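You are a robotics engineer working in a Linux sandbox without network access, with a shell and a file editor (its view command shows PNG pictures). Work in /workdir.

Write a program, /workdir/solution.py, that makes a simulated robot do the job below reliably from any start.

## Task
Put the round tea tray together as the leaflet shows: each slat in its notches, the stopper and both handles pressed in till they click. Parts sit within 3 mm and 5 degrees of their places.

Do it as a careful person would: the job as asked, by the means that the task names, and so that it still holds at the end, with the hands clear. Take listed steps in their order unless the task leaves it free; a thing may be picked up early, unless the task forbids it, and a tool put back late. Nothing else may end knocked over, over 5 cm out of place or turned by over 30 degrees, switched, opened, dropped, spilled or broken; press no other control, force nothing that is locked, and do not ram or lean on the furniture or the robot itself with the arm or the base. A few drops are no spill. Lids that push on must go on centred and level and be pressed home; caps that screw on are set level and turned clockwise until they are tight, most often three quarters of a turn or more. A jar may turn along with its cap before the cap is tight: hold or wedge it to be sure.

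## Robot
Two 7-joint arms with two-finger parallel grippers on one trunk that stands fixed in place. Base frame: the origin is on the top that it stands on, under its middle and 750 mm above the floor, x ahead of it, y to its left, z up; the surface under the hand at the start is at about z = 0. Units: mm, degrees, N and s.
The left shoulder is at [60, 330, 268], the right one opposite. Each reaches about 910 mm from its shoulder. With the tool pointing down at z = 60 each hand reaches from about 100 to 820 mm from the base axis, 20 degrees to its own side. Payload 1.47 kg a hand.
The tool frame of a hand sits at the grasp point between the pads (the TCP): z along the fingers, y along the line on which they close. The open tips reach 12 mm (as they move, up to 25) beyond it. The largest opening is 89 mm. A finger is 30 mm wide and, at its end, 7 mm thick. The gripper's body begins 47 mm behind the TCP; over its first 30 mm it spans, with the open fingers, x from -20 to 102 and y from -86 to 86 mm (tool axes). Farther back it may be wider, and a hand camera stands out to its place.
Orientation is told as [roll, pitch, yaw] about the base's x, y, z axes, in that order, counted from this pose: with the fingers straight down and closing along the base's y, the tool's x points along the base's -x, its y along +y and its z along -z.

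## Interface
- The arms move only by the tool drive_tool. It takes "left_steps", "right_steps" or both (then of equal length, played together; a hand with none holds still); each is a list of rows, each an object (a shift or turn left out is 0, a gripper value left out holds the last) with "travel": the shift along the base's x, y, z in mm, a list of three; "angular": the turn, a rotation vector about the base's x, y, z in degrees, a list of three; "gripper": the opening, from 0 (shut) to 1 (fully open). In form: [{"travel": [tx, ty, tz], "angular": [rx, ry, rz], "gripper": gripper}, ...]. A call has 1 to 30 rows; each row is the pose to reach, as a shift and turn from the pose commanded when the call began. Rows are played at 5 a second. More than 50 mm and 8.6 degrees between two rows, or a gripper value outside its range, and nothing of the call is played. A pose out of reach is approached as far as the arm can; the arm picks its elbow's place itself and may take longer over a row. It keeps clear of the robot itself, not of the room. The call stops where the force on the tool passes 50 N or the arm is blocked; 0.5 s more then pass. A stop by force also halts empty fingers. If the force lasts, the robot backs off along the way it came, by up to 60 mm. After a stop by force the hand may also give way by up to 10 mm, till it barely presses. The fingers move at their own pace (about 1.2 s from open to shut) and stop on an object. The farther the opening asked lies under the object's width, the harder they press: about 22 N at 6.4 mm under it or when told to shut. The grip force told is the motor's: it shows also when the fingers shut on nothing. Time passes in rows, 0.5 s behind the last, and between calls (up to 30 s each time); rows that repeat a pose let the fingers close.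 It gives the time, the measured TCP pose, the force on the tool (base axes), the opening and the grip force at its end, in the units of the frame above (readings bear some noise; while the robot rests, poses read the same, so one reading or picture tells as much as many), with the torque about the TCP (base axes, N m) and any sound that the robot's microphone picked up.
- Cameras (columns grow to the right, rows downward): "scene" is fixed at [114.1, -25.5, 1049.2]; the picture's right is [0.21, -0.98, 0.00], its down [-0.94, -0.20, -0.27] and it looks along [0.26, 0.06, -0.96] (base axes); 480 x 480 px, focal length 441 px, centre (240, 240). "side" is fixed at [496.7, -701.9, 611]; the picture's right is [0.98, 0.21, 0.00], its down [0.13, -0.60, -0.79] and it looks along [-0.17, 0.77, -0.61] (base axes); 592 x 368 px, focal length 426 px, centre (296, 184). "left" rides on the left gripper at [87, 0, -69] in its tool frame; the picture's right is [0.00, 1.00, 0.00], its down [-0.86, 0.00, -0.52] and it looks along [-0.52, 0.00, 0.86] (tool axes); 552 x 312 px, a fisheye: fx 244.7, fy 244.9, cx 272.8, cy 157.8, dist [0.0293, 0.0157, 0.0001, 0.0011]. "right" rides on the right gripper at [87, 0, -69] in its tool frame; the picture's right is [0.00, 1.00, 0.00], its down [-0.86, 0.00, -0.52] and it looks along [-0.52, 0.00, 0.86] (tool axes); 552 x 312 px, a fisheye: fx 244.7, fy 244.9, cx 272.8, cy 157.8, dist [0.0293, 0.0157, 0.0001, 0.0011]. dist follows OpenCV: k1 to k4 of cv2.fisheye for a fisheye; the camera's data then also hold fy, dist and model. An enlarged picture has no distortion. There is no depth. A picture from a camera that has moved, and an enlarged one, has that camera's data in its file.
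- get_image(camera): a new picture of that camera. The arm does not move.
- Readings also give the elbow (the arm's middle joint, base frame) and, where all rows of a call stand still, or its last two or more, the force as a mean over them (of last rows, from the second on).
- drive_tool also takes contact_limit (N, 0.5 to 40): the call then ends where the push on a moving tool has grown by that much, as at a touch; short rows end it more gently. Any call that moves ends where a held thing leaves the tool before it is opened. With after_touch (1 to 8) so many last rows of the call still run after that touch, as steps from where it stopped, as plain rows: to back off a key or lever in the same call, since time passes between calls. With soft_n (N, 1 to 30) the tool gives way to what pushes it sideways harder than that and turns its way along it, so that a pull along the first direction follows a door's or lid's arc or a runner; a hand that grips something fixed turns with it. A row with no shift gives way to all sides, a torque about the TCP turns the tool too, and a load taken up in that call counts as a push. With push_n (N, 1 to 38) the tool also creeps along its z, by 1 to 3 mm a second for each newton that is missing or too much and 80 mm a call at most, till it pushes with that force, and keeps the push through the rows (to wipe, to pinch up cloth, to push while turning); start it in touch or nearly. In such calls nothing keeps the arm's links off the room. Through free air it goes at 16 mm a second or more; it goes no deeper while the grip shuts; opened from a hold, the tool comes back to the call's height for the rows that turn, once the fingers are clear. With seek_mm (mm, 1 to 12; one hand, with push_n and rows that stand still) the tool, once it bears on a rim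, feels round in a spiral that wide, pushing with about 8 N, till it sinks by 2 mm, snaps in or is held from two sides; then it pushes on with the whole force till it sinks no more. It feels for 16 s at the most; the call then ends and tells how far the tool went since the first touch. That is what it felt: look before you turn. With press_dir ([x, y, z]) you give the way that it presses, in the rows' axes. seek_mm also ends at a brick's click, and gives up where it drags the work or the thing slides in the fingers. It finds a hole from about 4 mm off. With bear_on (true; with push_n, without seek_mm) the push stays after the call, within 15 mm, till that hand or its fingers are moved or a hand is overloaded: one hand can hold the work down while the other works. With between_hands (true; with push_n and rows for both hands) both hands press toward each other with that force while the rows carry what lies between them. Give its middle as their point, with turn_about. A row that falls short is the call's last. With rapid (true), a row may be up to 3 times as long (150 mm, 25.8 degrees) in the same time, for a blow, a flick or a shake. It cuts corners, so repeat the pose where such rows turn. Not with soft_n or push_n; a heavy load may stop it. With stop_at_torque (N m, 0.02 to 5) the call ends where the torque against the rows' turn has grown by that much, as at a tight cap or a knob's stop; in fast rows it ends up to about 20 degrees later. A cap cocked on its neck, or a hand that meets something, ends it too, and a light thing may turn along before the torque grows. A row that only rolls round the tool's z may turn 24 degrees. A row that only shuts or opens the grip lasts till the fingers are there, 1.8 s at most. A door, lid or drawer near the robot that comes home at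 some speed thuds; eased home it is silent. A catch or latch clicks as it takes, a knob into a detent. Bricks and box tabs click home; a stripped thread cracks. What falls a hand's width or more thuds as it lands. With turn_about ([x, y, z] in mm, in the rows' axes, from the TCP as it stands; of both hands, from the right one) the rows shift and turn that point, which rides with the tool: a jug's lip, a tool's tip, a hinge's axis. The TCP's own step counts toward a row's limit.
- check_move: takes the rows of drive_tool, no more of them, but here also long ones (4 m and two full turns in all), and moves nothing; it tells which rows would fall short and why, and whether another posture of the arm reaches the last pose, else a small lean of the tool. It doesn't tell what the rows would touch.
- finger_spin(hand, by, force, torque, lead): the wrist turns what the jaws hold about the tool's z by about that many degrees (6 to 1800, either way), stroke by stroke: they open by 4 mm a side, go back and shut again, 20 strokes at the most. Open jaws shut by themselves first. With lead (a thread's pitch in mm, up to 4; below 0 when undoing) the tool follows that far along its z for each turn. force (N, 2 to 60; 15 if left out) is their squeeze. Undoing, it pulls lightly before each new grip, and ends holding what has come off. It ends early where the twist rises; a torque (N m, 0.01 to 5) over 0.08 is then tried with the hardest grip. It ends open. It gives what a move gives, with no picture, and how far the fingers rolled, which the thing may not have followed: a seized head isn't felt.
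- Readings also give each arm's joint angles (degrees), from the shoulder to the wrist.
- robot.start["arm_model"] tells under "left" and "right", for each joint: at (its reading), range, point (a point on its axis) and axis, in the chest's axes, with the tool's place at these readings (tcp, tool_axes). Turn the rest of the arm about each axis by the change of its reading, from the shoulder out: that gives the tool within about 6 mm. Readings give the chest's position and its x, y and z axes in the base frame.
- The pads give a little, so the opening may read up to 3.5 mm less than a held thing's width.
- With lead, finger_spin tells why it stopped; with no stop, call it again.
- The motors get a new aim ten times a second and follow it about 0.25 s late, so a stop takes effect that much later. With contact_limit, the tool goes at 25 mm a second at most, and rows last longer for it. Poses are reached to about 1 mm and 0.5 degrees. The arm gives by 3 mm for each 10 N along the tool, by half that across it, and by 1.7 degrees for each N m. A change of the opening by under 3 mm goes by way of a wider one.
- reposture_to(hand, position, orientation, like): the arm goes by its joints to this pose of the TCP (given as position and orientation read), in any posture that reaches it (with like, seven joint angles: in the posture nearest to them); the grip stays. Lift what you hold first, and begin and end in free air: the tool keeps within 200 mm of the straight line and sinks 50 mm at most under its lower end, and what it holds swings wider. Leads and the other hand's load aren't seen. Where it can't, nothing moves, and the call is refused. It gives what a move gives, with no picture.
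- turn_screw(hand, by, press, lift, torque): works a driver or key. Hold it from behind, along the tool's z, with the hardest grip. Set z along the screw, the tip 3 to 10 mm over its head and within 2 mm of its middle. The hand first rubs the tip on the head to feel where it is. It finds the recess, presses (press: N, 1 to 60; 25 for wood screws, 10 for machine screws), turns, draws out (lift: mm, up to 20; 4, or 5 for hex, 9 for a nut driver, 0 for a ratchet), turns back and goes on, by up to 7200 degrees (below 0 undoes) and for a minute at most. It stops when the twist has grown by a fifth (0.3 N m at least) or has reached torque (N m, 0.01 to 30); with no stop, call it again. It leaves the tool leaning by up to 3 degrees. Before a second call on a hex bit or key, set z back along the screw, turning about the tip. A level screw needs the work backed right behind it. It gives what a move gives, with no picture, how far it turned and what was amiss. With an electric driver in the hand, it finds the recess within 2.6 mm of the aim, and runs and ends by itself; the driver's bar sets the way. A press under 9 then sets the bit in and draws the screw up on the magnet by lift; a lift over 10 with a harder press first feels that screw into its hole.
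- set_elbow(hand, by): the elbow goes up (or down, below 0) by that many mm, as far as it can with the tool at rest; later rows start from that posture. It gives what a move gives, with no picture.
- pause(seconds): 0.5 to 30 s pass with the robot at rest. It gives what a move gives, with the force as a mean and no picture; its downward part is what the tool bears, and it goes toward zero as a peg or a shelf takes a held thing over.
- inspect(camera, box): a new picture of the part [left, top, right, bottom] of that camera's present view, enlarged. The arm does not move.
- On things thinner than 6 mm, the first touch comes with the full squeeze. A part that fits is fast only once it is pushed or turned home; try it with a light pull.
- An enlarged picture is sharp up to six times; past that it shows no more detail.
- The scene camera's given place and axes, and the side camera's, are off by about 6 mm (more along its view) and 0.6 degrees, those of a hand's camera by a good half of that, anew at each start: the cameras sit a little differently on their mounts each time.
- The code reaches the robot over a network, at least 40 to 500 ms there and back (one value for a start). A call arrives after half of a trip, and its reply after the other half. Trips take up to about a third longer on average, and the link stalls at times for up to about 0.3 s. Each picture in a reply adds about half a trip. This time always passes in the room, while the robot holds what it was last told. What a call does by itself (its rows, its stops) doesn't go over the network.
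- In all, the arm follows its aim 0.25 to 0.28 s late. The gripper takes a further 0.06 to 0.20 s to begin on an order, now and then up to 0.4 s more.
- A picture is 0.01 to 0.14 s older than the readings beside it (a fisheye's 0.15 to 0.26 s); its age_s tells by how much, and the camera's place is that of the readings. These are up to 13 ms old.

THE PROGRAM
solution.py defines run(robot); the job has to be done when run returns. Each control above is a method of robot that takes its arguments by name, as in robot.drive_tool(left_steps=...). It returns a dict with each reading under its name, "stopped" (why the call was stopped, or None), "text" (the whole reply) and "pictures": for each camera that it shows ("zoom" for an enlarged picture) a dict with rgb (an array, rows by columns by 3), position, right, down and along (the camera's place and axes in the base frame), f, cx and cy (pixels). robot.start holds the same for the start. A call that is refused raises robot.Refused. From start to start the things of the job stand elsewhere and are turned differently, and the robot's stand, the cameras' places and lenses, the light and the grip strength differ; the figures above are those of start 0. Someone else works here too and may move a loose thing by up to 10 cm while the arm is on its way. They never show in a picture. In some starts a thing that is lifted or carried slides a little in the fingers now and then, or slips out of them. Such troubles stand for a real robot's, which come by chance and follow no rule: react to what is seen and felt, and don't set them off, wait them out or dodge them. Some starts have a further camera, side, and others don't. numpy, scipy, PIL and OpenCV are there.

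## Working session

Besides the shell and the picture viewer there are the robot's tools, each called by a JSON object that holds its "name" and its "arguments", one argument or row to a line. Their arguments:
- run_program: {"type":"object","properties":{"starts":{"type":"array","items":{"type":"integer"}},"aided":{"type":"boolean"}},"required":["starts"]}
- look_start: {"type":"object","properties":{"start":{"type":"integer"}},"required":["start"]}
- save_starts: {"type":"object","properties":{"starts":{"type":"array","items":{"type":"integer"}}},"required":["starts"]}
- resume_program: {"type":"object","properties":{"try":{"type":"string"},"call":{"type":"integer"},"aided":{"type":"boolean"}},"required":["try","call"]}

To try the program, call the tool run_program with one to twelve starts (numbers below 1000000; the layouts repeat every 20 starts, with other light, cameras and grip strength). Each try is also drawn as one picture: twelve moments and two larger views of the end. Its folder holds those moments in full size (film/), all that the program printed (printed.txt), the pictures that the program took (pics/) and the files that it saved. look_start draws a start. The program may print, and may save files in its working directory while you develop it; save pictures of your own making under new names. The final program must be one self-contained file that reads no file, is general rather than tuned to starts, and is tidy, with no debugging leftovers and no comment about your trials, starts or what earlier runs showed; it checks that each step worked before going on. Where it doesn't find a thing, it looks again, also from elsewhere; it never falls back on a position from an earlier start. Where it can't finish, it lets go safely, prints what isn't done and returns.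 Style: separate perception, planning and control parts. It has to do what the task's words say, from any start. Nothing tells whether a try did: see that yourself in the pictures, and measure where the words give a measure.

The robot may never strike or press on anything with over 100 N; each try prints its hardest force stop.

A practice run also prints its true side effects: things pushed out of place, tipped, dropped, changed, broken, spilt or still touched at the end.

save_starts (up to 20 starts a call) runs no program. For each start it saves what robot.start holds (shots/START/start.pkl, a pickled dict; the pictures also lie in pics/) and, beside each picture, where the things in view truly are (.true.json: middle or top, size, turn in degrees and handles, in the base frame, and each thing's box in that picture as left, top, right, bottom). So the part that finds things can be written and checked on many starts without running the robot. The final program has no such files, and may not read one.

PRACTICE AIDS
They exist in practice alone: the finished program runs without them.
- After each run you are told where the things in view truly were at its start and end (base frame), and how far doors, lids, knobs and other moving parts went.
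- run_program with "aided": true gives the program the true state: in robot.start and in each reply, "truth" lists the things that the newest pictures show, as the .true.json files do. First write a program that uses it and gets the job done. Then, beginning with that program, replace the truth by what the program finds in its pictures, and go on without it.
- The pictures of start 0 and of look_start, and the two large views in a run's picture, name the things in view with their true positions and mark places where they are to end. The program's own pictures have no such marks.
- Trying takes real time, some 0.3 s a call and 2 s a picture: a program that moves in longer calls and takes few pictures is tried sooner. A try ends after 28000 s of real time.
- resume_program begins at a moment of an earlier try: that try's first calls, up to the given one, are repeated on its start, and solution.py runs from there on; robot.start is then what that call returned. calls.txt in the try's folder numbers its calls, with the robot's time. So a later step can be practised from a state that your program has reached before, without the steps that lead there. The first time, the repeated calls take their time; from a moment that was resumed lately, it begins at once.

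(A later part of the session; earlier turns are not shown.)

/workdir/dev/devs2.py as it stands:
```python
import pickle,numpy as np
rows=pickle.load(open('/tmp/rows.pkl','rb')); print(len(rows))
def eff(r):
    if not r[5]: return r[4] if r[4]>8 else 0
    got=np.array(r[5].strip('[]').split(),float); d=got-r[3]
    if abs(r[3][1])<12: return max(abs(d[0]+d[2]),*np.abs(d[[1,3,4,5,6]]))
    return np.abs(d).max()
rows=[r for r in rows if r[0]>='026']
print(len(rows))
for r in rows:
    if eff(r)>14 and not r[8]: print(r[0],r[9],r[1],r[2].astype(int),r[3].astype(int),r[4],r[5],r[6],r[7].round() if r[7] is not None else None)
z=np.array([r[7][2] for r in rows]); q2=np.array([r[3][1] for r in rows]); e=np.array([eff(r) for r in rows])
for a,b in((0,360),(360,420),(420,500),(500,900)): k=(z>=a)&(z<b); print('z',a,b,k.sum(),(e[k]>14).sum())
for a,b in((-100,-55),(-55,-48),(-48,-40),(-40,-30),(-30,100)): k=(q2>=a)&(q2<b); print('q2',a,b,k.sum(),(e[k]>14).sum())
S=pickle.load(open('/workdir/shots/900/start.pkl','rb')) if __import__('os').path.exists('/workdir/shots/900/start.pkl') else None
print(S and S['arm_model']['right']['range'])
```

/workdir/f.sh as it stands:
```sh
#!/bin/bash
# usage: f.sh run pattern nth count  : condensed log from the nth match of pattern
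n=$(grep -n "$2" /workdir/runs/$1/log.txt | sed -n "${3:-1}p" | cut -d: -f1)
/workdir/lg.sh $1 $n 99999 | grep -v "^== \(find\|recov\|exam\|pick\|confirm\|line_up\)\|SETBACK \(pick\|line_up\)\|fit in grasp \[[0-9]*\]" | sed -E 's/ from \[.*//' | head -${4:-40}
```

```bash
cd /workdir; head -c 29000 src/60_job.py
```

```text
# ======================================================================
# The job
# ======================================================================

ATTEMPTS = 16
# Survey stations on one side: the camera's x and y, and the x on the table at which it looks.
STATIONS = ((430, 130, 400), (470, 330, 500), (400, 330, 290))
STATION_SHIFTS = ((0, 0), (-50, -40), (30, 30))
# Waiting places of a tool, from its shoulder: ahead, outward and up.
WAITING = ((250, 0, 70), (270, 90, 130), (150, 220, 90), (300, 30, 260), (60, 280, 120))
SEATED = 2.8                    # mm above its place from which on a part has entered its seat
PRESS_FORCES = (8, 8, 12, 18, 26)
SEAT_SIZE, SEAT_ANGLE = (6.0, 4.2, 3.6), 4.2    # how far off a long part may seem in its seat: mm along its axes, degrees


def surroundings(fit, margin=18):
    """Points round a part, for framing it in a picture."""
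    return fit.box(margin).corners()[0]


class Team:
    """Both hands at the bench: getting about, and looking."""

    def __init__(self, robot):
        self.link = Link(robot)
        self.hands = [Hand(self.link, "right"), Hand(self.link, "left")]
        self.bench = Bench([hand.arm for hand in self.hands], [hand.q for hand in self.hands])
        self.link.on_snap = self.bench.heed

    def partner(self, hand):
        return self.hands[hand is self.hands[0]]

    def nearest(self, point):
        """Both hands, the one whose shoulder is nearer first."""
        return sorted(self.hands, key=lambda hand: np.linalg.norm(hand.arm.shoulder - point))

    def space(self, hand, alone=False):
        other = self.partner(hand)
        return Space(hand.arm, self.bench.airspace(), hand.opening, hand.load,
                     None if alone else other.arm.obstacle(other.q, other.load))

    def step_aside(self, hand, coming=None):
        """Sends a hand to a waiting place that is clear of the other arm, also in a posture that this is to take."""
        space, other = self.space(hand), self.partner(hand)
        future = other.arm.obstacle(other.q if coming is None else coming, other.load)
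        for room, (ahead, outward, up) in itertools.product((40, 15), WAITING):
            T = pose(hand.arm.shoulder + (ahead, np.sign(hand.arm.shoulder[1]) * outward, up), tool_rotation(180))
            there = gap(T, hand.T)[0] < 10
            q = hand.q if there else space.posture(T, 5)
            if q is not None and hand.arm.room(q, future) > room:
                return None if there else hand.travel(space, q)
        raise Blocked(f"the {hand.side} hand finds no place to wait")

    def go(self, hand, q, alone=True):
        """Takes a hand to a posture, if alone then once the other is out of its way; tells whether it got there."""
        try:
            if alone:
                self.step_aside(self.partner(hand), q)
            hand.travel(self.space(hand), q)
        except Blocked:
            return False
        return True

    def views(self, hand, points, distance, count, taken=(), options=CLOSE_VIEWS, apart=25, alone=True, hidden=None):
        """The pictures taken so far of some points, and more from other directions till there are count;
        hidden may rule out places of the camera. Beside the other hand, the arm makes no wide swings."""
        space, views, target = self.space(hand, alone), list(taken), points.mean(0)
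        shields = [] if alone else [self.partner(hand).boxes]
        for yaw, pitch, farther in options:
            if len(views) >= count:
                break
            T = viewpoint(target, distance * farther, heading(target - hand.arm.shoulder) + 180 + yaw, pitch)
            eye = (T @ CAMERA_MOUNT)[:3, 3]
            if any(angle_between(eye - target, view.T[:3, 3] - target) < apart for view in views) \
                    or self.bench.fixed.clearance(np.linspace(target, eye, 20)[5:]).min() < 0 \
                    or any(shield.hides(points, eye).mean() > 0.3 for shield in shields) or (hidden and hidden(eye)):
                continue
            q = space.posture(T, 10, near=hand.q)
            if q is not None and (alone or np.abs(q - hand.q).max() < 100) and self.go(hand, q, alone):
                views.append(hand.look(points, shields))
        return views

    def survey(self, shift, stereo=False):
        """Pictures of the whole table; with stereo, three at each station from which heights can be told."""
        stations = []
        for hand, (x, y, ahead) in itertools.product(self.hands, STATIONS):
            outward = np.sign(hand.arm.shoulder[1]) * Y
            R = tool_rotation(180, 31.2 + np.degrees(np.arctan2(ahead - x, 450)))
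            T = pose(np.array([x + shift[0], 0, 450]) + (y + shift[1]) * outward - R @ CAMERA_MOUNT[:3, 3], R)
            steps = [shifted(T, -40 * X), shifted(T, -40 * outward)] if stereo else []
            q = self.space(hand, alone=True).posture(T, 5, then=steps)
            if q is not None and self.go(hand, q):
                stations.append([hand.look()])
                for step in steps:
                    hand.line(step, 45)
                    stations[-1].append(hand.look())
        return stations

    def prepare(self):
        """Finds the tub and what stands around it, calibrates both cameras on the tub, and spots the parts."""
        for hand in self.hands:
            q = hand.arm.raised(hand.q, 335)
            if q is not None:
                hand.hop(q)
        for shift in STATION_SHIFTS:
            stations = self.survey(shift, stereo=True)
            self.bench.tub = spot_tub([views[0] for views in stations]) if len(stations) > 3 else None
            if self.bench.tub is not None:
                break
        else:
            raise Setback("the tub was not found")
        self.bench.take_in(np.vstack([tall_points(views) for views in stations]), margin=14)
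        for hand in self.hands:
            self.calibrate(hand)
        self.bench.take_in(np.vstack([tall_points(views) for views in stations]), margin=4)
        overview = [views[0] for views in stations]
        self.bench.clutter, self.bench.greys = clutter_map(overview), grey_things(overview)
        self.bench.loose = spot_parts(overview, [place.shape for place in self.bench.places], self.bench.may_hold_parts)
        self.bench.bound()

    def tub_outline(self):
        return apply(self.bench.tub, ring(125, 25, 16))

    def calibrate(self, hand):
        for distance in (270, 310, 250):
            views = self.views(hand, self.tub_outline(), distance, 5, options=ROUND_VIEWS, apart=15)
            fit = measure_tub(self.bench.tub, views, rough=True, calibrate=True)
            if len(views) >= 3 and fit.support > 0.55:
                hand.camera_error, self.bench.tub = fit.mount, fit.T
                return
            self.spot_tub_again()
        raise Setback(f"the {hand.side} camera could not be calibrated")

    def spot_tub_again(self):
        for shift in STATION_SHIFTS:
            T = spot_tub([views[0] for views in self.survey(shift)])
            if T is not None:
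                self.bench.tub = min((T @ S for S in HALF_TURN), key=lambda T: gap(T, self.bench.tub)[1])
                return
        raise Setback("the tub was not found")

    def find_tub(self, hand, count=2, taken=()):
        """Measures the tub anew, seeking it over the whole table if it has gone; returns the pictures."""
        for _ in range(3):
            views = self.views(hand, self.tub_outline(), 250, count, taken, apart=35)
            fit = max((measure_tub(self.bench.tub, views, self.bench.covers(), rough) for rough in (False, True)),
                      key=lambda fit: fit.support)
            if fit.support > 0.5:
                self.bench.tub = fit.T
                return views
            self.spot_tub_again()
            taken = ()
        raise Setback("the tub could not be measured")

    def spot_on_tray(self, shape):
        """Looks for a part that has fallen on the tray."""
        bench, views = self.bench, self.find_tub(self.hands[0], 3)
        for view in views:
            view.shields += [fit.box() for fit in bench.fitted_parts() if fit.shape.coloured_like(shape)]
        for found in spot_parts(views, [shape], bench.on_tray, bench.solids(), level=TUB_HEIGHT + 7):
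            bench.loose = [fit for fit in bench.loose if fit.shape is not shape or not bench.on_tray(fit.T[:3, 3])]
            bench.loose.append(found)

    def spot_parts_again(self, missing, shift):
        """Surveys the table anew for the missing parts that were not yet measured from close by,
        and looks on the tray for the first of them."""
        bench, overview = self.bench, [views[0] for views in self.survey(shift)]
        if overview:
            bench.loose, bench.greys = [fit for fit in bench.loose if fit.measured], grey_things(overview)
            wanted = list((Counter(missing) - Counter(fit.shape for fit in bench.loose)).elements())
            bench.loose += spot_parts(overview, wanted, bench.may_hold_parts, bench.solids())
        if bench.fitted:
            self.spot_on_tray(missing[0])

    def close_views(self, fit):
        """Two pictures of a loose part, if possible from where the tub hides little of it."""
        def hidden(eye):
            return any(screen.hides(apply(fit.T, fit.shape.outline), eye).mean() > 0.25 for screen in screens)

        views = []
        for screens, hand in itertools.product((self.bench.screens(fit), []), self.nearest(fit.T[:3, 3])):
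            views = self.views(hand, surroundings(fit, 22), 166 + 0.4 * fit.shape.size[0], 2, views, hidden=hidden)
        return views

    def measure(self, rough, missing):
        """Books a loose part as close pictures show it; returns it, or None if it is not there, and the pictures."""
        bench, views = self.bench, self.close_views(rough)
        fit = measure_part(rough, views, bench.covers(rough) + bench.screens(rough), missing, bench.solids())
        bench.loose = [other for other in bench.loose if other is not rough] + [fit] * (fit is not None)
        if fit is None and rough.measured and bench.on_tray(rough.T[:3, 3]):
            self.spot_on_tray(rough.shape)
        return fit, views

    def find_part(self, shape, missing):
        """A closely measured part of a shape, with its pictures; missing lists all shapes not yet fitted."""
        bench, shifts = self.bench, list(STATION_SHIFTS)
        for _ in range(12):
            known = [fit for fit in bench.loose if fit.shape is shape]
            if not known and len(shifts) < len(STATION_SHIFTS):
                known = [fit for fit in bench.loose if not fit.measured and fit.shape.resembles(shape)]
            if known:
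                rough = min(known, key=lambda fit: bench.rank(fit) + abs(fit.shape.size[0] - shape.size[0]) / 50)
                fit, views = self.measure(rough, missing)
                if fit and fit.shape is shape:
                    return fit, views
            elif shifts:
                self.spot_parts_again(missing, shifts.pop(0))
        for fit in bench.loose:
            fit.measured = False
        raise Lost("it was not found")


class Fitter(Team):
    """Picks up the parts, passes them between the hands, and fits them."""

    def clicked(self, place):
        return self.bench.snaps.get(place)

    def missing(self):
        return [place for place in self.bench.places if place not in self.bench.fitted]

    def missing_shapes(self):
        return [place.shape for place in self.missing()]

    def place_for(self, shape):
        return next(place for place in self.missing() if place.shape is shape)

    def holder(self):
        return next((hand for hand in self.hands if hand.held), None)

    def fetch(self, fit, views):
        """Returns a hand that has picked up a part. Where there is no room for the fingers, the part is nudged;
        if that has not helped, its neighbour is picked up instead."""
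        hand, neighbour = self.pick(fit, views), self.bench.neighbour(fit)
        if hand is None and neighbour and self.bench.cramped:
            neighbour, views = self.measure(neighbour, self.missing_shapes())
            hand = neighbour and self.pick(neighbour, views)
        if hand is None:
            self.bench.cramped = True
            self.make_room(fit)
            raise Setback("it lay too close to something to be gripped")
        return hand

    def pick(self, fit, views):
        """Picks up a measured part; returns the hand that holds it, or None if no grip was found."""
        planner, hands = Planner(self.bench, without=fit), {hand.arm: hand for hand in self.nearest(fit.T[:3, 3])}
        for _ in range(0 if self.bench.hemmed_in(fit) else 5):
            arm, reach = planner.picking(list(hands), fit, self.place_for(fit.shape))
            if reach is None:
                break
            hands[arm].open_to(reach.opening)
            if self.go(hands[arm], reach.q) and hands[arm].can_reach(reach.T):
                self.grasp(hands[arm], reach, fit, views, planner)
                return hands[arm]
            self.bench.mishaps.append(reach.T)
        return None

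    def touch(self, fit, planner, way=0 * Z, behind=False):
        """Sets the shut finger tips of a hand on a part or behind it; returns the hand, or None if neither gets there."""
        for hand in self.nearest(fit.T[:3, 3]):
            for reach in itertools.islice(planner.touches(hand.arm, fit, way, behind), 0 if hand.held else 3):
                hand.open_to(0)
                if not self.go(hand, reach.q) or not hand.can_reach(reach.T):
                    continue
                hand.feel(shifted(reach.T, 15 * Z), 8, 3) or hand.feel(shifted(reach.T, (0 if behind else -5) * Z), 1.2, 3)
                if hand.T[2, 3] - reach.T[2, 3] < 5:
                    return hand
                self.bench.mishaps.append(reach.T)
                hand.line(shifted(hand.aim, 50 * Z), 15)
        return None

    def slide(self, fit, planner, way, behind=False):
        """Slides a part a level way with the shut finger tips, and books about how far it went;
        tells whether a hand got there."""
        hand = self.touch(fit, planner, way, behind)
        if hand is None:
            return False
        start, gone = hand.aim, way / 2
        if behind:
            hand.feel(shifted(start, way + 3 * unit(way)), 2.5, 4)
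            hand.line(shifted(hand.aim, -3 * unit(way)))
            gone = (hand.aim - start)[:3, 3]
        else:
            hand.wipe(way)
        hand.line(shifted(hand.aim, 50 * Z), 15)
        fit.T = shifted(fit.T, gone)
        return True

    def make_room(self, fit):
        """Moves a part a little toward open ground. If it cannot, the next try heeds fewer obstacles."""
        planner = Planner(self.bench, without=fit)
        for way, behind in planner.nudges(fit):
            if self.slide(fit, planner, way, behind):
                self.bench.nudged.append((way, behind))
                self.bench.bumps.clear()
                return
        self.bench.doubt_obstacles(fit)

    def grasp(self, hand, reach, fit, views, planner):
        """From above a part: makes sure that it is still there, unless it was just found there anew,
        then grips it and lifts it."""
        self.bench.mishaps.append(reach.T)
        view, covers = hand.look(surroundings(fit)), self.bench.covers(fit) + self.bench.screens(fit)
        check = fit_part(fit.shape, fit.T, [view], (7, 4, 2.5, 2, 2), freedom=(20, 20, 0.5, 0.5, 0.5, 15), covers=covers)
        doubtful = check.support < 0.3 or np.linalg.norm(check.T[:2, 3] - fit.T[:2, 3]) > 3.5
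        if doubtful and gap(fit.T, self.bench.doubted)[0] > 3:
            self.bench.doubted = fit.T
            raise Setback("it seems to have moved")
        part = fit_part(fit.shape, fit.T, views + [view], (3, 2, 1.5, 1.5), rise=4, covers=covers).on_table()
        T = shifted(reach.T, part[:3, 3] - fit.T[:3, 3])
        if hand.feel(backed(T, 14), 10, 5) or hand.feel(T, 1.5, 3):
            if (T[:3, 3] - hand.T[:3, 3]) @ T[:3, 2] > (2.0 if fit.shape is HANDLE else 3.5):
                self.bench.bumps.append(hand.touched())
                raise Setback("the fingers met something on the way down")
        hand.close_on(fit.shape, reach.grip, T)
        self.bench.loose.remove(fit)
        self.lift(hand, planner.lifting(hand.aim, fit))
        self.bench.mishaps.pop()
        self.bench.bumps, self.bench.nudged, self.bench.cramped = [], [], False

    def lift(self, hand, poses):
        """Lifts a part through some poses. One that catches, or stays wedged in something, is let go where it lay."""
        start, (*first, clear, high) = hand.aim, poses
        stuck = any(hand.feel(T, 3, 8) for T in first)
        if not stuck:
            hand.feel(clear, 3, 8, rest=4)
            hand.check_hold()
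            stuck = (hand.burdened() and not self.work_free(hand, (first or [start])[-1])) or hand.feel(high, 8, 8)
        hand.check_hold()
        if stuck:
            hand.feel(start, 3, 4)
            self.bench.loose.append(hand.part)
            hand.let_go(SPARE_OPENING)
            raise Setback("it is caught on something")

    def work_free(self, hand, start):
        """Levers a wedged part up about each end in turn and waggles it; tells whether it came free."""
        part, size = start @ hand.held.T, hand.held.shape.size
        for end in (1, -1, 1, -1):
            hand.feel(start, 2, 4)
            foot = apply(part, end * size[0] / 2 * X)
            foot[2] = apply(part, hand.held.shape.corners)[:, 2].min()
            tipped = swung(start, foot, 9 * end * np.cross(Z, part[:3, 0]))
            for yaw in (0, 3.5, -3.5, 0):
                hand.line(swung(tipped, apply(part, end * size[0] / 3 * X), yaw * Z), 1.5)
            hand.feel(shifted(tipped, 8 * Z), 3, 8, rest=4)
            hand.check_hold()
            if not hand.burdened():
                return True
            hand.feel(tipped, 3, 4)
        return False

    def examine(self, hand, views):
        """Measures how a part sits in a hand. The other hand's camera looks too if the part seems to have slid,
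        and at a handle, whose pins one camera cannot place well enough."""
        hand.check_hold()
        held, tool, firm = hand.held, hand.T, None
        expected = tool @ held.T
        fit = measure_held(held.shape, expected, tool, held.width, views)
        if len(views) == 1:
            firm = check_held(held.shape, expected, tool, views[0])
            if firm.support < max(0.45, fit.support - 0.1) or gap(firm.T, expected)[0] > 1.8:
                firm = None
            if firm is None or held.shape is HANDLE:
                views = self.views(self.partner(hand), surroundings(hand.part, 14), 210, 3, views, apart=35, alone=False)
                fit = measure_held(held.shape, expected, tool, held.width, views)
        if fit.support > 0.4 and len(views) > 1:
            held.T = inv(tool) @ fit.T
        elif firm:
            held.T = inv(tool) @ blend(expected, firm.T, 0.6)
        else:
            raise Misheld("it was not made out in the fingers")

    def pass_over(self, giver, place):
        """Passes a part to the other hand, and returns that."""
        taker, held = self.partner(giver), giver.held
        passings = Planner(self.bench).passings(giver.arm, taker.arm, place, held.T, held.width)
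        for giving, taking in itertools.islice(passings, 4):
            taker.open_to(taking.opening)
            if self.go(giver, giving.q) and self.go(taker, taking.q, alone=False):
                break
        else:
            raise Misheld("it cannot be fitted from this grip")
        around, grip = surroundings(giver.part), taking.grip
        views = [giver.look(around, [taker.boxes]), taker.look(around, [giver.boxes])]
        if held.shape.kind == "slat":
            upright, rolled = (measure_held(held.shape, giver.part.T @ spin(roll * X), giver.T, held.width, views)
                               for roll in (0, 90))
            if rolled.support > upright.support + 0.1:
                held.roll_over()
        self.examine(giver, views)
        T = min((giver.part.T @ S @ grip.T for S in held.shape.symmetries), key=lambda T: gap(T, taking.T)[1])
        if gap(T, taking.T)[1] > 20 or not hands_clear(inv(giver.T) @ T, held.width, grip.width, 1.0):
            raise Setback("it sits otherwise in the fingers than planned")
        self.bench.mishaps.append(giving.T)
        if taker.line(backed(T, 50), 15) or taker.feel(backed(T, 14), 10, 4) or taker.feel(T, 2, 3):
            raise Setback("the taking hand met something")
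        giver.check_hold()
        taker.close_on(held.shape, grip, T)
        giver.let_go(SPARE_OPENING)
        giver.line(backed(giver.aim, 50), 20)
        taker.check_hold()
        self.bench.mishaps.pop()
        return taker

    def line_up(self, hand, place):
        """Brings a part over its place and measures both there; returns the hand and its tool pose for fitting."""
        for _ in range(6):
            reach = Planner(self.bench).fitting(hand.arm, place, hand.held.T, hand.held.width)
            if reach is None:
                hand = self.pass_over(hand, place)
                continue
            if not self.go(hand, reach.q):
                self.bench.mishaps.append(reach.T)
                continue
            view = hand.look()
            self.examine(hand, [view])
            tub = measure_tub(self.bench.tub, [view], self.bench.covers() + [hand.part.box()], turn=0.3)
            if tub.support < 0.4 or gap(tub.T, self.bench.tub)[0] > 2.5:
                self.find_tub(hand)
                continue
            self.bench.tub = blend(self.bench.tub, tub.T, 0.6)
            aims = Planner(self.bench).aims(place, hand.held.T, hand.held.width)
            T = min(aims, key=lambda T: gap(T, reach.T)[1], default=None)
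            if T is not None and gap(T, reach.T)[1] < 25:
                return hand, T
        raise Misheld("it could not be lined up with its place")

    def lower(self, hand, place, T):
        """Lowers a held part toward tool pose T, with a light push where it rubs; tells whether it is in its seat."""
        def seated():
            hand.check_hold()
            return hand.T[2, 3] - T[2, 3] < SEATED or self.clicked(place)

        for _ in range(3):
            hand.feel(shifted(T, -4 * Z), 1.0, 6)
            if seated():
                return True
            height = hand.T[2, 3]
            hand.line(shifted(hand.aim, -2.5 * Z), 1.0, rest=3)
            if hand.force[2] > 2.5 or height - hand.T[2, 3] < 1:
                break
        if place.clicks and not seated():
            hand.seek()
        return seated()

    def seat(self, hand, place, T):
        """Brings a held part into its seat. Where it catches, it is tried again to the side to which the edge pushes."""
        hand.line(shifted(T, (hand.T[2, 3] - T[2, 3]) * Z), 15)
        if hand.feel(shifted(T, (place.depth + 4) * Z), 6, 4):
            hand.check_hold()
            raise Setback("it met something above its place")
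        aside = np.zeros(3)
        for guess in (X, -X) if place.clicks else (X, -X, Y, -Y, 0 * X):
            if self.lower(hand, place, shifted(T, aside)):
                return
            push = hand.force * (1, 1, 0)
            aside = aside + 1.2 * unit(push) if np.linalg.norm(push) > 1.3 else 1.8 * self.bench.tub[:3, :3] @ guess
            hand.line(shifted(hand.aim, (T[2, 3] + place.depth + 5 - hand.T[2, 3]) * Z), 4)
            hand.line(shifted(T, aside + (place.depth + 2.5) * Z))
        raise Setback("it did not go in")

    def press(self, hand, place):
        """Presses straight down, harder each time, till a snap fit has clicked. If that pops open, it is eased first."""
        top = hand.T[2, 3]
        for force in PRESS_FORCES:
            if self.clicked(place) or hand.T[2, 3] < top - 14:
                return
            if self.clicked(place) is not None:
                hand.line(shifted(hand.aim, 3 * Z), 1.5)
                self.bench.snaps[place], force = None, PRESS_FORCES[0]
            hand.feel(shifted(hand.aim, -(5 + 0.6 * force) * Z), 1.0, force)

    def insert(self, hand, place, T):
        """Seats a part, presses it home if it is to click, lets go, and books it."""
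        if place.clicks:
            self.bench.snaps[place] = None
        self.seat(hand, place, T)
        if place.clicks:
            self.press(hand, place)
        elif hand.force[2] > 2.5:
            hand.line(shifted(hand.aim, (hand.T[2, 3] - hand.aim[2, 3]) * Z))
        hand.let_go(LEAST_SPARE if place.shape.kind == "slat" else SPARE_OPENING)
        hand.line(shifted(hand.aim, 35 * Z), 20)
        self.bench.fitted[place] = inv(self.bench.tub) @ self.bench.goal(place)
        self.secure()

    def secure(self):
        """Presses with shut finger tips on each fitted part that has not clicked or has popped open again.
        One that does not click then is booked as loose."""
        for place in list(self.bench.fitted):
            if place.clicks and not self.clicked(place):
                fit = Fit(self.bench.goal(place), place.shape)
                self.bench.unbook(place, fit)
                hand = self.touch(fit, Planner(self.bench, without=fit))
                if hand:
                    self.press(hand, place)
                    hand.line(shifted(hand.aim, 50 * Z), 15)
                if not self.clicked(place):
                    raise Misheld(f"a {place.shape.name} did not click")
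                self.bench.book(place, fit)

    def judge(self, place, views, rough=None):
        """A long part's pose near its place, and whether it sits in its seat there."""
        goal = self.bench.tub @ place.T
        fit = measure_fitted(place.shape, goal, views, self.bench.covers(place, rough))
        offset = np.linalg.norm(apply(inv(goal), fit.T[:3, 3]) / SEAT_SIZE)
        return fit, fit.support > 0.4 and offset < 1 and place.shape.error(fit.T, goal)[1] < SEAT_ANGLE

    def fell_in(self, rough, views):
        """Books a long part as fitted if it has fallen straight into its seat; tells whether it has.
        A slat that lies askew there is first rubbed toward its place."""
        for place in self.missing():
            distance, angle = rough.shape.error(rough.T, self.bench.tub @ place.T)
            if place.shape is rough.shape and place.shape.long and distance < 8 and angle < 30:
                fit, sits = self.judge(place, views, rough)
                if sits:
                    rough.T = fit.T
                    self.bench.book(place, rough)
                    return True
                if place.shape.kind == "slat" and not self.bench.nudged:
                    way = (self.bench.goal(place) - rough.T)[:3, 3] * (1, 1, 0)
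                    self.bench.nudged.append((way, False))
                    if self.slide(rough, Planner(self.bench, without=rough), way):
                        raise Setback("it lay askew in its notches")
        return False

    def confirm(self, hand, place):
        """Looks at a part that was let go in its place, and books it as it is found: fitted, or loose again."""
        views = self.find_tub(hand, 2, [hand.look()])
        if not place.clicks and not self.verify(place, views, hand):
            raise Setback("it does not sit in its place")

    def verify(self, place, views, hand):
        """Books a part as the pictures, and more of them if in doubt, show it; tells whether it sits in its place."""
        fit, sits = self.judge(place, views)
        if not sits:
            fit, sits = self.judge(place, self.find_tub(hand, len(views) + 2, views))
        if sits:
            self.bench.fitted[place] = inv(self.bench.tub) @ fit.T
        else:
            self.bench.unbook(place, fit)
        return sits

    def put_down(self, hand):
        """Lays the held part on the table, if possible so that it can then be taken in a grip that serves."""
        held, planner, place = hand.held, Planner(self.bench), self.place_for(hand.held.shape)
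        restings = partial(planner.restings, hand.arm, held.shape, held.T, held.width)
        options = list(restings(level=True)) or list(restings(level=False))
        handy = (reach for reach in options[:10]
                 if planner.picking(self.bench.arms, Fit(reach.T @ held.T, held.shape), place, any_grip=False)[0])
        for reach in itertools.islice(itertools.chain(handy, options), 6):
            if self.go(hand, reach.q):
                hand.feel(shifted(reach.T, 25 * Z), 5, 3) or hand.feel(shifted(reach.T, -8 * Z), 1.5, 3)
                self.bench.loose.append(hand.part)
                hand.let_go(SPARE_OPENING)
                hand.line(shifted(hand.aim, 50 * Z), 20)
                return

    def withdraw(self):
        """Draws both hands back into free air."""
        for hand in so
```

```bash
cd /workdir; tail -c +29001 src/60_job.py; cat src/00_head.py; cat dev/hooks.py; cat dev/ed.py
```

```text
rted(self.hands, key=lambda hand: hand.held is not None):
            space = self.space(hand)
            if space.clearances(hand.q).min() < 0:
                if not hand.held:
                    hand.open_to(hand.opening + LEAST_SPARE)
                    hand.feel(backed(hand.aim, 60), 8, 8)
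                hand.feel(shifted(hand.aim, max(5 - space.hand_room(hand.aim), 1) * Z), 8, 8)

    def recover(self, setback):
        """Gets ready for a new attempt. A part that is held badly is laid down; so is one that will not go in,
        and the tray is then searched for another that lies in its way."""
        try:
            if isinstance(setback, Dropped):
                self.bench.forget(setback.shape)
            self.withdraw()
            hand = self.holder()
            if hand:
                hand.check_hold()
                held = hand.held
                held.setbacks += 1
                if isinstance(setback, Misheld) or held.setbacks > 2:
                    self.put_down(hand)
                if held.setbacks > 2 and not hand.held:
                    self.spot_on_tray(held.shape)
        except (Dropped, Misheld) as further:
            self.recover(further)
        except Setback:
            self.withdraw()

    def attempt(self, place):
        """One go at finding, picking up and fitting a part."""
        hand = self.holder()
        if hand is None:
            fit, views = self.find_part(place.shape, self.missing_shapes())
            if self.fell_in(fit, views):
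                return
            hand = self.fetch(fit, views)
        self.secure()
        if hand.held.shape is not place.shape:
            raise Misheld(f"a {hand.held.shape.name} has to be laid aside first")
        hand, T = self.line_up(hand, place)
        self.insert(hand, place, T)
        self.confirm(hand, place)

    def fill(self, place):
        """Fits one part, after any earlier one that has come loose; tells whether that worked."""
        attempts = ATTEMPTS
        while attempts > 0 and place not in self.bench.fitted:
            try:
                self.attempt(self.missing()[0])
            except Setback as setback:
                print(f"{place.shape.name}: {setback}")
                attempts -= setback.weight
                self.recover(setback)
        return place in self.bench.fitted

    def review(self):
        """Looks over the tray; slats that are out of their seats are booked as loose."""
        with suppress(Misheld):
            self.secure()
        hand = self.hands[0]
        views = self.find_tub(hand, 3)
        for place in list(self.bench.fitted):
            if place.shape.kind == "slat":
                self.verify(place, views, hand)

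    def true_up(self, limit):
        """Slides the slat that lies farthest off its place back there, if that is over limit mm; tells whether it did."""
        slat, way = self.bench.stray_slat()
        slat.T = shifted(slat.T, 2 * Z)
        return np.linalg.norm(way) > limit and self.slide(slat, Planner(self.bench), way)

    def assemble(self, places, limit):
        """Fills places in their order till a review finds the parts seated and the slats true; tells whether it did."""
        for rounds_left in range(4, -1, -1):
            if not all(self.fill(place) for place in self.missing() if place in places):
                return False
            self.review()
            if not set(self.missing()) & set(places) and not (rounds_left and self.true_up(limit)):
                return True
        return False

    def finish(self):
        """Lays down what is still held, and takes both hands away from the table."""
        self.recover(Misheld())
        for hand in self.hands:
            with suppress(Setback):
                self.step_aside(hand)


def run(robot):
    fitter = Fitter(robot)
    try:
        fitter.prepare()
        if fitter.assemble([place for place in fitter.bench.places if place.shape is not HANDLE], limit=2.0):
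            fitter.assemble(fitter.bench.places, limit=2.6)
    except (Setback, ValueError, cv2.error) as error:
        print(f"Stopped: {error}")
    finally:
        fitter.finish()
    missing = [shape.name for shape in fitter.missing_shapes()]
    if missing:
        print(f"Not fitted: {', '.join(missing)}")
    elif np.linalg.norm(fitter.bench.stray_slat()[1]) > 3:
        print("All parts are fitted, but a slat seems to lie over 3 mm off its place.")
    else:
        print("The tray is put together.")
"""Puts the round tea tray together in the leaflet's order.

The hand cameras survey the table, are calibrated on the tub and then measure
each part before it is gripped, in the fingers and after it is fitted. A part
that lies the wrong way up is passed from one hand to the other.

Sections: geometry, shapes, perception, planning, control, the job.
"""
import itertools
import re
from collections import Counter
from contextlib import suppress
from dataclasses import dataclass
from functools import lru_cache, partial

import cv2
import numpy as np
from scipy import ndimage
from scipy.optimize import linear_sum_assignment
from scipy.spatial import ConvexHull, cKDTree
from scipy.spatial.transform import Rotation
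import time, pickle, traceback, os
_T0=time.time(); _LOG=open('log.txt','w'); _N=[0]; _VIEWS=[]; _CALLS=[0]
np.set_printoptions(precision=2,suppress=True,linewidth=200)
def log(*a): print(*a,file=_LOG,flush=True)
def _pose(T): return f"{T[:3,3].round(1)} yaw {heading(T[:,0]):.1f} pitch {np.degrees(np.arcsin(T[2,0])):.1f} roll {np.degrees(np.arctan2(T[2,1],T[2,2])):.1f}"
_call=Link.call
_CPU=[0]
def _logged(self,name,**k):
    _c0=self.readings['clock']; _q0=self.readings.get(str(k.get('hand'))+'_joint angles'); _cpu=time.process_time()-_CPU[0]; _CPU[0]=time.process_time()
    try: r=_call(self,name,**k)
    except Setback as e: log('   REFUSED',name,e,k.get('hand'),np.round(k.get('position',0)),np.round(k.get('like',0)),self.readings['left_joint angles'],self.readings['right_joint angles']); raise
    _CALLS[0]+=1
    s=k.get('hand') or k.get('camera') or ('left' if 'left_steps' in k else 'right'); R=self.readings
    opts={a:b for a,b in k.items() if a not in('left_steps','right_steps','hand','position','orientation','like','camera','press_dir')}
    rows=k.get(s+'_steps'); extra={a:b for a,b in r.items() if not a.startswith(('left','right','chest','stopped in')) and 'times; it' not in a and a not in('pictures','text','truth','clock','stopped')}
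    log(f"  #{_CALLS[0]} t={R['clock']:.0f} {name[:5]} {s[0]}",(len(rows),np.round(rows[-1].get('travel',()),1),rows[0].get('gripper','')) if rows else '',opts or '',*(('->',R[s+'_position'],'F',R[s+'_wrist_force'],*(('T',R[s+'_wrist_torque']) if rows and len(rows) in(8,9) and not opts else ()),'o',R[s+'_opening'],'g',R[s+'_gripper_force']) if name!='inspect' else ()),(r.get('stopped') or '').replace('the force on the tool changed by as much as was asked','TOUCH').split('; the commanded')[0].replace('stopped in ','').replace(f'({s} hand)',''),extra or '')
    if name=='reposture_to':
        dq=np.abs(np.array(R[s+'_joint angles'])-k['like']).max(); took=R['clock']-_c0
        log('      Q',s[0],np.round(_q0).astype(int),np.round(k['like']).astype(int),'dev %.0f'%dq,np.round(R[s+'_joint angles']).astype(int) if dq>8 else '','took %.1f cpu %.1f'%(took,_cpu),'other',np.round(R[('left' if s=='right' else 'right')+'_joint angles']).astype(int))
    if r.get('stopped') and 'as much as was asked' not in r['stopped']: log('      TEXT',' | '.join(l for l in r['text'].split('\n') if not l.startswith(('left_','right_','chest','clock')))[:500])
    return r
Link.call=_logged
_vinit=View.__init__
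def _vi(self,picture,T,hand,shields):
    _vinit(self,picture,T,hand,shields); self.rgb=picture['rgb']; self.n=_CALLS[0]
    self.raw=dict(f=picture['f'],cx=picture['cx'],cy=picture['cy'],rgb=cv2.imencode('.png',picture['rgb'])[1])
    os.makedirs('v',exist_ok=True)
    pickle.dump((self.raw,T,hand.side,hand.camera_error,[(s.limits,s.T) for s in shields],hand.T,hand.held and (hand.held.shape.name,hand.held.T,hand.held.width)),open(f'v/{self.n}.pkl','wb'))
View.__init__=_vi
def _fitlog(name):
    f=globals()[name]
    def g(*a,**k):
        t=time.process_time(); r=f(*a,**k)
        views=[v for x in list(a)+list(k.values()) if isinstance(x,list) for v in x if isinstance(v,View)]
        for x in (r if isinstance(r,list) else [r]):
            log(f' {name}',[v.n for v in views],*((x.shape.name if x.shape else '',_pose(x.T),'s %.2f l %.0f'%(x.support,x.length)) if isinstance(x,Fit) else (x if x is None else _pose(x),)),'%.1fs'%(time.process_time()-t))
            if isinstance(x,Fit) and name!='spot_parts': pickle.dump((name,[v.n for v in views],x.shape and x.shape.name,x.T),_FITS); _FITS.flush()
        return r
    globals()[name]=g
_FITS=open('fits.pkl','wb')
for _n in('measure_tub','measure_part','measure_held','check_held','measure_fitted','spot_parts','spot_tub'): _fitlog(_n)
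_fit_part=fit_part
def fit_part(*a,**k):
    r=_fit_part(*a,**k)
    caller=traceback.extract_stack(limit=2)[0].name
    if caller not in('<genexpr>','attempt','best_fit','check_held','<listcomp>'):
        log(' fit in',caller,[v.n for v in a[2]],r.shape.name,_pose(r.T),'s %.2f l %.0f'%(r.support,r.length),'from',_pose(a[1])); pickle.dump((caller,[v.n for v in a[2]],r.shape.name,r.T),_FITS); _FITS.flush()
    return r
def _wrap(cls,name):
    f=getattr(cls,name)
    def g(self,*a,**k):
        d=[x.side if isinstance(x,Hand) else x.shape.name+str(x.T[:3,3].round(1)) if isinstance(x,(Place,Fit)) else f'T {_pose(x.T)} grip {x.grip and (x.grip.width,x.grip.cost,x.grip.T[:3,3].round(1))}' if isinstance(x,Reach) else _pose(x) if isinstance(x,np.ndarray) and x.shape==(4,4) else '' for x in a]
        log(f'== {name}',*d,f'[real {time.time()-_T0:.0f} cpu {time.process_time():.0f}]')
        if name=='fill': pickle.dump(dict(bench={a:b for a,b in vars(self.bench).items() if a in('tall','margin','tub','side')},loose=[(x.shape.name,x.T,x.support) for x in self.bench.loose],fitted=[T for T in self.bench.fitted.values()],cam=[h.camera_error for h in self.hands]),open(f'state_{_CALLS[0]}.pkl','wb'))
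        try: r=f(self,*a,**k)
        except Setback as e: log('   SETBACK',name,type(e).__name__,e); raise
        except Exception: log(traceback.format_exc()); raise
        if name=='examine': log('   held',_pose(a[0].held.T),a[0].held.width)
        return r
    setattr(cls,name,g)
for _n in('prepare','calibrate','find_tub','find_part','pick','grasp','examine','pass_over','line_up','insert','confirm','recover','fill','secure','make_room','work_free','put_down','review','true_up','slide','survey','finish','spot_on_tray','fetch'):
    if hasattr(Fitter,_n): _wrap(Fitter,_n)
_run=run
def run(robot):
    try: _run(robot)
    except Exception: log(traceback.format_exc()); print(traceback.format_exc()[-600:])
    print('leant:',open('log.txt').read().count('TEXT the'),end=' ')
    print('calls',_CALLS[0],'real %.0f cpu %.0f'%(time.time()-_T0,time.process_time()))
def sub(fn,a,b,n=1):
    s=open(fn).read(); assert s.count(a)>=1,(fn,a); assert n==0 or s.count(a)==n,(fn,a,s.count(a)); open(fn,'w').write(s.replace(a,b))
def between(fn,a,b,new):
    s=open(fn).read(); assert s.count(a)==1,(fn,a,s.count(a)); i=s.index(a); j=s.index(b,i+1) if b else len(s); open(fn,'w').write(s[:i]+new+s[j:])
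H,G,S,P,L,B,C,J=['/workdir/src/'+x+'.py' for x in('00_head','10_geometry','20_shapes','30_perception','40_planning','45_bench','50_control','60_job')]
```

```bash
cd /workdir; cat dev/rv.py; cat dev/devs3.py; cat dev/t6.py | head -40; ./f.sh 037_start789 "Dropped" 1 400 | grep -E "^==|SETBACK|measure_part" | cut -c1-210 | head -90
```

```text
from env import *
def runview(run,n):
    raw,T,side,err,shields,tool,held=pickle.load(open(f'/workdir/runs/{run}/v/{n}.pkl','rb'))
    h=FakeHand(side); h.camera_error=err
    p=dict(raw); p['rgb']=cv2.imdecode(raw['rgb'],1)
    v=View(p,T,h,[Boxes(l,t) for l,t in shields]); v.rgb=p['rgb']; v.tool=tool; v.held=held; v.n=n; return v
def fits(run):
    out=[]; f=open(f'/workdir/runs/{run}/fits.pkl','rb')
    try:
        while True: out.append(pickle.load(f))
    except EOFError: return out
def dots(v,px,size=500,cols=None):
    im=np.ascontiguousarray(np.clip(255*(v.rgb[...,::-1]/np.percentile(v.rgb,99.5))**0.7,0,255).astype(np.uint8))
    for k,P in enumerate(px):
        for u in P: cv2.circle(im,tuple(int(round(x*8)) for x in u),9,[(0,0,255),(255,0,0),(0,255,0)][k],-1,cv2.LINE_AA,3)
    s=size/max(im.shape[:2]); im=cv2.resize(im,None,fx=s,fy=s,interpolation=cv2.INTER_AREA); t=np.zeros((size,size,3),np.uint8); t[:im.shape[0],:im.shape[1]]=im[:size,:size]
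    cv2.putText(t,str(v.n),(4,16),0,.5,(0,255,255),1); return t
def mont(ims,n=3,fn='/tmp/a.png'):
    ims=list(ims); ims+=[np.zeros_like(ims[0])]*(-len(ims)%n); cv2.imwrite(fn,np.vstack([np.hstack(ims[k:k+n]) for k in range(0,len(ims),n)]))
def state(run,n):
    d=pickle.load(open(f'/workdir/runs/{run}/state_{n}.pkl','rb')); i=int(run.split('start')[1])%20
    S=layout(i)[2]; arms=[Arm(s,S) for s in('right','left')]; b=Bench(arms,[np.array(S[s+'_joint angles']) for s in('right','left')])
    for k,v in d['bench'].items(): setattr(b,k,v)
    by={p.shape.name:p.shape for p in leaflet()}
    b.loose=[Fit(T,by[n],s) for n,T,s in d['loose']]; b.fitted=dict(zip(b.places,d['fitted'])); b.bound(); return b,arms
def full_state(run,n):
    b,arms=state(run,n); log=open(f'/workdir/runs/{run}/log.txt').read()
    ov=[runview(run,int(k)) for k in re.search(r'spot_parts \[([\d, ]+)\]',log).group(1).split(',')]
    b.clutter,b.greys=clutter_map(ov),grey_things(ov); return b,arms
def lastfit(run,name,view):
    return [f for f in fits(run) if f[0]==name and view in f[1]][0]
def why(b,arms,f,place,rolls=(0,),limit=40,widths=None,only=(0,1)):
    P=Planner(b,f)
    for arm in [arms[k] for k in only]:
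        ground=P.ground.plus([column(f.T[:2,3],60,max(f.cloud[:,2].min()-1.5,0))],2); k=0
        for T,grip,o in P._holds(arm,f):
            if o<grip.width+8.9 or (widths and grip.width not in widths) or round(gap(T,f.T@grip.T)[1]) not in rolls: continue
            k+=1
            if k>limit: break
            sp,cl=Space(arm,P.air,o),Space(arm,ground,o)
            hover=backed(T,max((64-apply(T,sp.skin)[:,2].min())/-T[2,2],45)); Q=arm.postures(hover)
            ok=sp.posture(hover,4,then=[T,*P.lifting(T,f)]) is not None
            print(round(arm.shoulder[1]),grip.width,round(grip.cost,1),grip.T[:3,3].round(),'z',T[:3,2].round(2),'x',T[:3,0].round(1),'room %.1f'%cl.hand_room(T),'hover %.0f'%sp.hand_room(hover),len(Q),len(Q) and sp.clearances(Q).min(1).max().round(),ok,
                  ok and ('fits' if grip.fits and P.fits_in(arm,place,grip) else 'pass' if any(P.passings(arm,arms[arm is arms[0]],place,inv(grip.T),grip.width)) else '-'))
from rv import *
exec(open('devs2.py').read().split('rows=[r for')[0])
b,arms=state('037_start781',106); A={'r':arms[0],'l':arms[1]}
seen=set()
for r in rows:
    if r[7][2]>470:
        key=(r[1],tuple((r[3]/6).round()))
        if key in seen: continue
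        seen.add(key); a=A[r[1]]; q=r[3]; m=a._motions(q)[0]; el=apply(m[3],a.points[3]); wr=apply(m[5],a.points[5]); T=a.tool(q)[0]
        sp=Space(a,Terrain((-2000,2000)),16); st=np.linspace(r[2],q,13); P=a.tool(st)[:,:3,3]
        print('BAD' if eff(r)>14 else '   ',r[0][:3],r[0][-3:],r[1],q.astype(int),'el',el.round().astype(int),'wr',wr.round().astype(int),'tcp',r[7].round().astype(int),'dz %.0f'%(P[-1,2]-P[0,2]),'stray %.0f'%np.linalg.norm(P-np.linspace(P[0],P[-1],13),axis=1).max(),r[6])
# exercises the job's bookkeeping on logged states, with a stub robot that replays the nearest logged pictures
from rv import *
import glob
for f in ['50_control','60_job']: exec(compile(open(f'/workdir/src/{f}.py').read(),f,'exec'))
def states(run): return sorted(int(re.search(r'state_(\d+)',f)[1]) for f in glob.glob(f'/workdir/runs/{run}/state_*'))
def fitter(run,n):
    b,arms=full_state(run,n); F=Fitter.__new__(Fitter); F.bench=b; return F,b,arms
run='032_start937'; F,b,arms=fitter(run,[n for n in states(run) if n<470][-1])
print([s.name for s in F.missing_shapes()])
views=[runview(run,n) for n in(499,501)]; f=lastfit(run,'measure_part',499); fit=Fit(f[3],SLATS[3]); b.loose.append(fit)
print('fell in',F.fell_in(fit,views),len(b.fitted),[T[:3,3].round(1) for T in b.fitted.values()][-1])
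run='032_start911'; F,b,arms=fitter(run,states(run)[0]); b.forget(STOPPER)
f=lastfit(run,'measure_part',96); fit=Fit(f[3],STOPPER); b.loose.append(fit)
print(F.fell_in(fit,[]),b.neighbour(fit).shape.name,[o.shape.name for o in b.loose if b.neighbour(o)],len(b.covers(fit)),len(b.covers()),b.rank(fit),b.on_tray(fit.T[:3,3]),b.screens(fit))
nb=b.neighbour(fit); print(Planner(b,nb).picking(arms,nb,F.place_for(nb.shape))[1].grip)
P=Planner(b)
for g in STOPPER.grips:
    if g.cost>6 and g.T[2,2]<0: print([len(list(P.restings(arms[0],STOPPER,inv(g.T),g.width,level=l))) for l in(True,False)]); break
for sh in(BEARER,HANDLE,SLATS[0]):
    g=sh.grips[0]; r=list(P.restings(arms[0],sh,inv(g.T),g.width,level=True)); print(sh.name,len(r),apply(r[0].T@inv(g.T),sh.skin)[:,2].min().round(1))
 SETBACK grasp Dropped it slipped out of the fingers
 SETBACK fetch Dropped it slipped out of the fingers
== survey
== spot_on_tray
== fetch handle[428.7 -343.6 6.1]
== grasp right T [428.2 -355.4 27.2] yaw 84.0 pitch 4.4 roll -178.1 grip (53, 2.25, [0., 19.8, -13.7]) handle[428.7 -343.6 6.1]
 SETBACK grasp Setback the fingers did not close on it as they should
 SETBACK fetch Setback the fingers did not close on it as they should
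== fetch handle[415.1 -343.5 5.9]
== grasp right T [414.8 -355.4 26.8] yaw -93.5 pitch -4.7 roll 178.8 grip (53, 2.25, [0., 19.8, -13.7]) handle[415.1 -343.5 5.9]
 SETBACK grasp Setback the fingers did not close on it as they should
 SETBACK fetch Setback the fingers did not close on it as they should
== fetch handle[407.6 -343.4 6.]
== grasp right T [407.9 -355.2 27.] yaw 88.6 pitch 4.7 roll -178.4 grip (53, 2.25, [0., 19.8, -13.7]) handle[407.6 -343.4 6.]
 SETBACK grasp Setback the fingers did not close on it as they should
 SETBACK fetch Setback the fingers did not close on it as they should
== fetch handle[512.1 -332.1 22.7]
== grasp right T [513.2 -340.1 47.2] yaw -85.0 pitch -0.2 roll 179.0 grip (8, 0.0, [-8., 0., 24.6]) handle[512.1 -332.1 22.7]
== secure
== insert right handle[0. 106.1 55.3] [292.9 55. 80.] yaw -179.7 pitch -0.3 roll 179.4
== secure
== fill handle[0. -106.1 55.3]
== fetch handle[393.9 -343.4 6.]
== grasp right T [394.3 -355.2 27.1] yaw -90.7 pitch -4.4 roll 178.5 grip (53, 2.25, [0., 19.8, -13.7]) handle[393.9 -343.4 6.]
 SETBACK grasp Setback the fingers did not close on it as they should
 SETBACK fetch Setback the fingers did not close on it as they should
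== fetch handle[380.4 -343.3 6.]
== grasp right T [380.7 -355.1 27.] yaw -90.8 pitch -4.6 roll 178.6 grip (53, 2.25, [0., 19.8, -13.7]) handle[380.4 -343.3 6.]
 SETBACK grasp Setback the fingers did not close on it as they should
 SETBACK fetch Setback the fingers did not close on it as they should
== fetch handle[368. -342.3 6.]
== grasp right T [368.1 -354.1 27.1] yaw -92.3 pitch -4.5 roll 178.3 grip (53, 2.25, [0., 19.8, -13.7]) handle[368. -342.3 6.]
 SETBACK grasp Setback the fingers did not close on it as they should
 SETBACK fetch Setback the fingers did not close on it as they should
== fetch handle[355.8 -341. 6.]
== make_room handle[355.8 -341. 6.]
== slide handle[355.8 -341. 6.]
== slide handle[355.8 -341. 6.]
== slide handle[355.8 -341. 6.]
== slide handle[355.8 -341. 6.]
== slide handle[355.8 -341. 6.]
== slide handle[355.8 -341. 6.]
== slide handle[355.8 -341. 6.]
== slide handle[355.8 -341. 6.]
== slide handle[355.8 -341. 6.]
 SETBACK fetch Setback it lay too close to something to be gripped
== survey
== spot_on_tray
== fetch handle[355.8 -340.9 6.1]
== grasp right T [355.4 -352.5 27.2] yaw 85.3 pitch 4.2 roll -178.5 grip (53, 2.25, [0., 19.8, -13.7]) handle[355.8 -340.9 6.1]
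 SETBACK grasp Setback the fingers did not close on it as they should
 SETBACK fetch Setback the fingers did not close on it as they should
== fetch handle[343.7 -340.3 6.]
== grasp right T [342.9 -352.1 27.] yaw 83.0 pitch 4.6 roll -178.3 grip (53, 2.25, [0., 19.8, -13.7]) handle[343.7 -340.3 6.]
 SETBACK grasp Setback the fingers did not close on it as they should
 SETBACK fetch Setback the fingers did not close on it as they should
== fetch handle[331.1 -338. 6.1]
== grasp right T [329.9 -349.7 27.2] yaw 81.3 pitch 4.3 roll -178.3 grip (53, 2.25, [0., 19.8, -13.7]) handle[331.1 -338. 6.1]
 SETBACK grasp Setback the fingers did not close on it as they should
 SETBACK fetch Setback the fingers did not close on it as they should
== fetch handle[318.3 -335.4 6.1]
== grasp right T [316.7 -347. 27.1] yaw 79.0 pitch 4.4 roll -178.3 grip (53, 2.25, [0., 19.8, -13.7]) handle[318.3 -335.4 6.1]
 SETBACK grasp Setback the fingers did not close on it as they should
 SETBACK fetch Setback the fingers did not close on it as they should
== fetch handle[307.3 -332.6 6.1]
== grasp right T [305.4 -344.2 27.1] yaw -102.5 pitch -4.4 roll 178.2 grip (53, 2.25, [0., 19.8, -13.7]) handle[307.3 -332.6 6.1]
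 SETBACK grasp Setback the fingers did not close on it as they should
 SETBACK fetch Setback the fingers did not close on it as they should
== fetch handle[294.4 -328.5 6.1]
== make_room handle[294.4 -328.5 6.1]
== slide handle[294.4 -328.5 6.1]
== slide handle[294.4 -328.5 6.1]
== slide handle[294.4 -328.5 6.1]
== slide handle[294.4 -328.5 6.1]
== slide handle[294.4 -328.5 6.1]
== slide handle[294.4 -328.5 6.1]
== slide handle[294.4 -328.5 6.1]
== slide handle[294.4 -328.5 6.1]
== slide handle[294.4 -328.5 6.1]
 SETBACK fetch Setback it lay too close to something to be gripped
== survey
== spot_on_tray
== fetch handle[294.4 -328.5 6.1]
== grasp right T [291.9 -340. 27.1] yaw 74.3 pitch 4.4 roll -178.3 grip (53, 2.25, [0., 19.8, -13.7]) handle[294.4 -328.5 6.1]
 SETBACK grasp Setback the fingers met something on the way down
 SETBACK fetch Setback the fingers met something on the way down
== fetch handle[294.6 -328.6 6.]
== grasp right T [294.1 -330.7 27.9] yaw -17.9 pitch -23.4 roll -176.0 grip (8, 4.21, [-0.8, 24.8, 17.5]) handle[294.6 -328.6 6.]
== secure
== pass_over right handle[0. -106.1 55.3]
```

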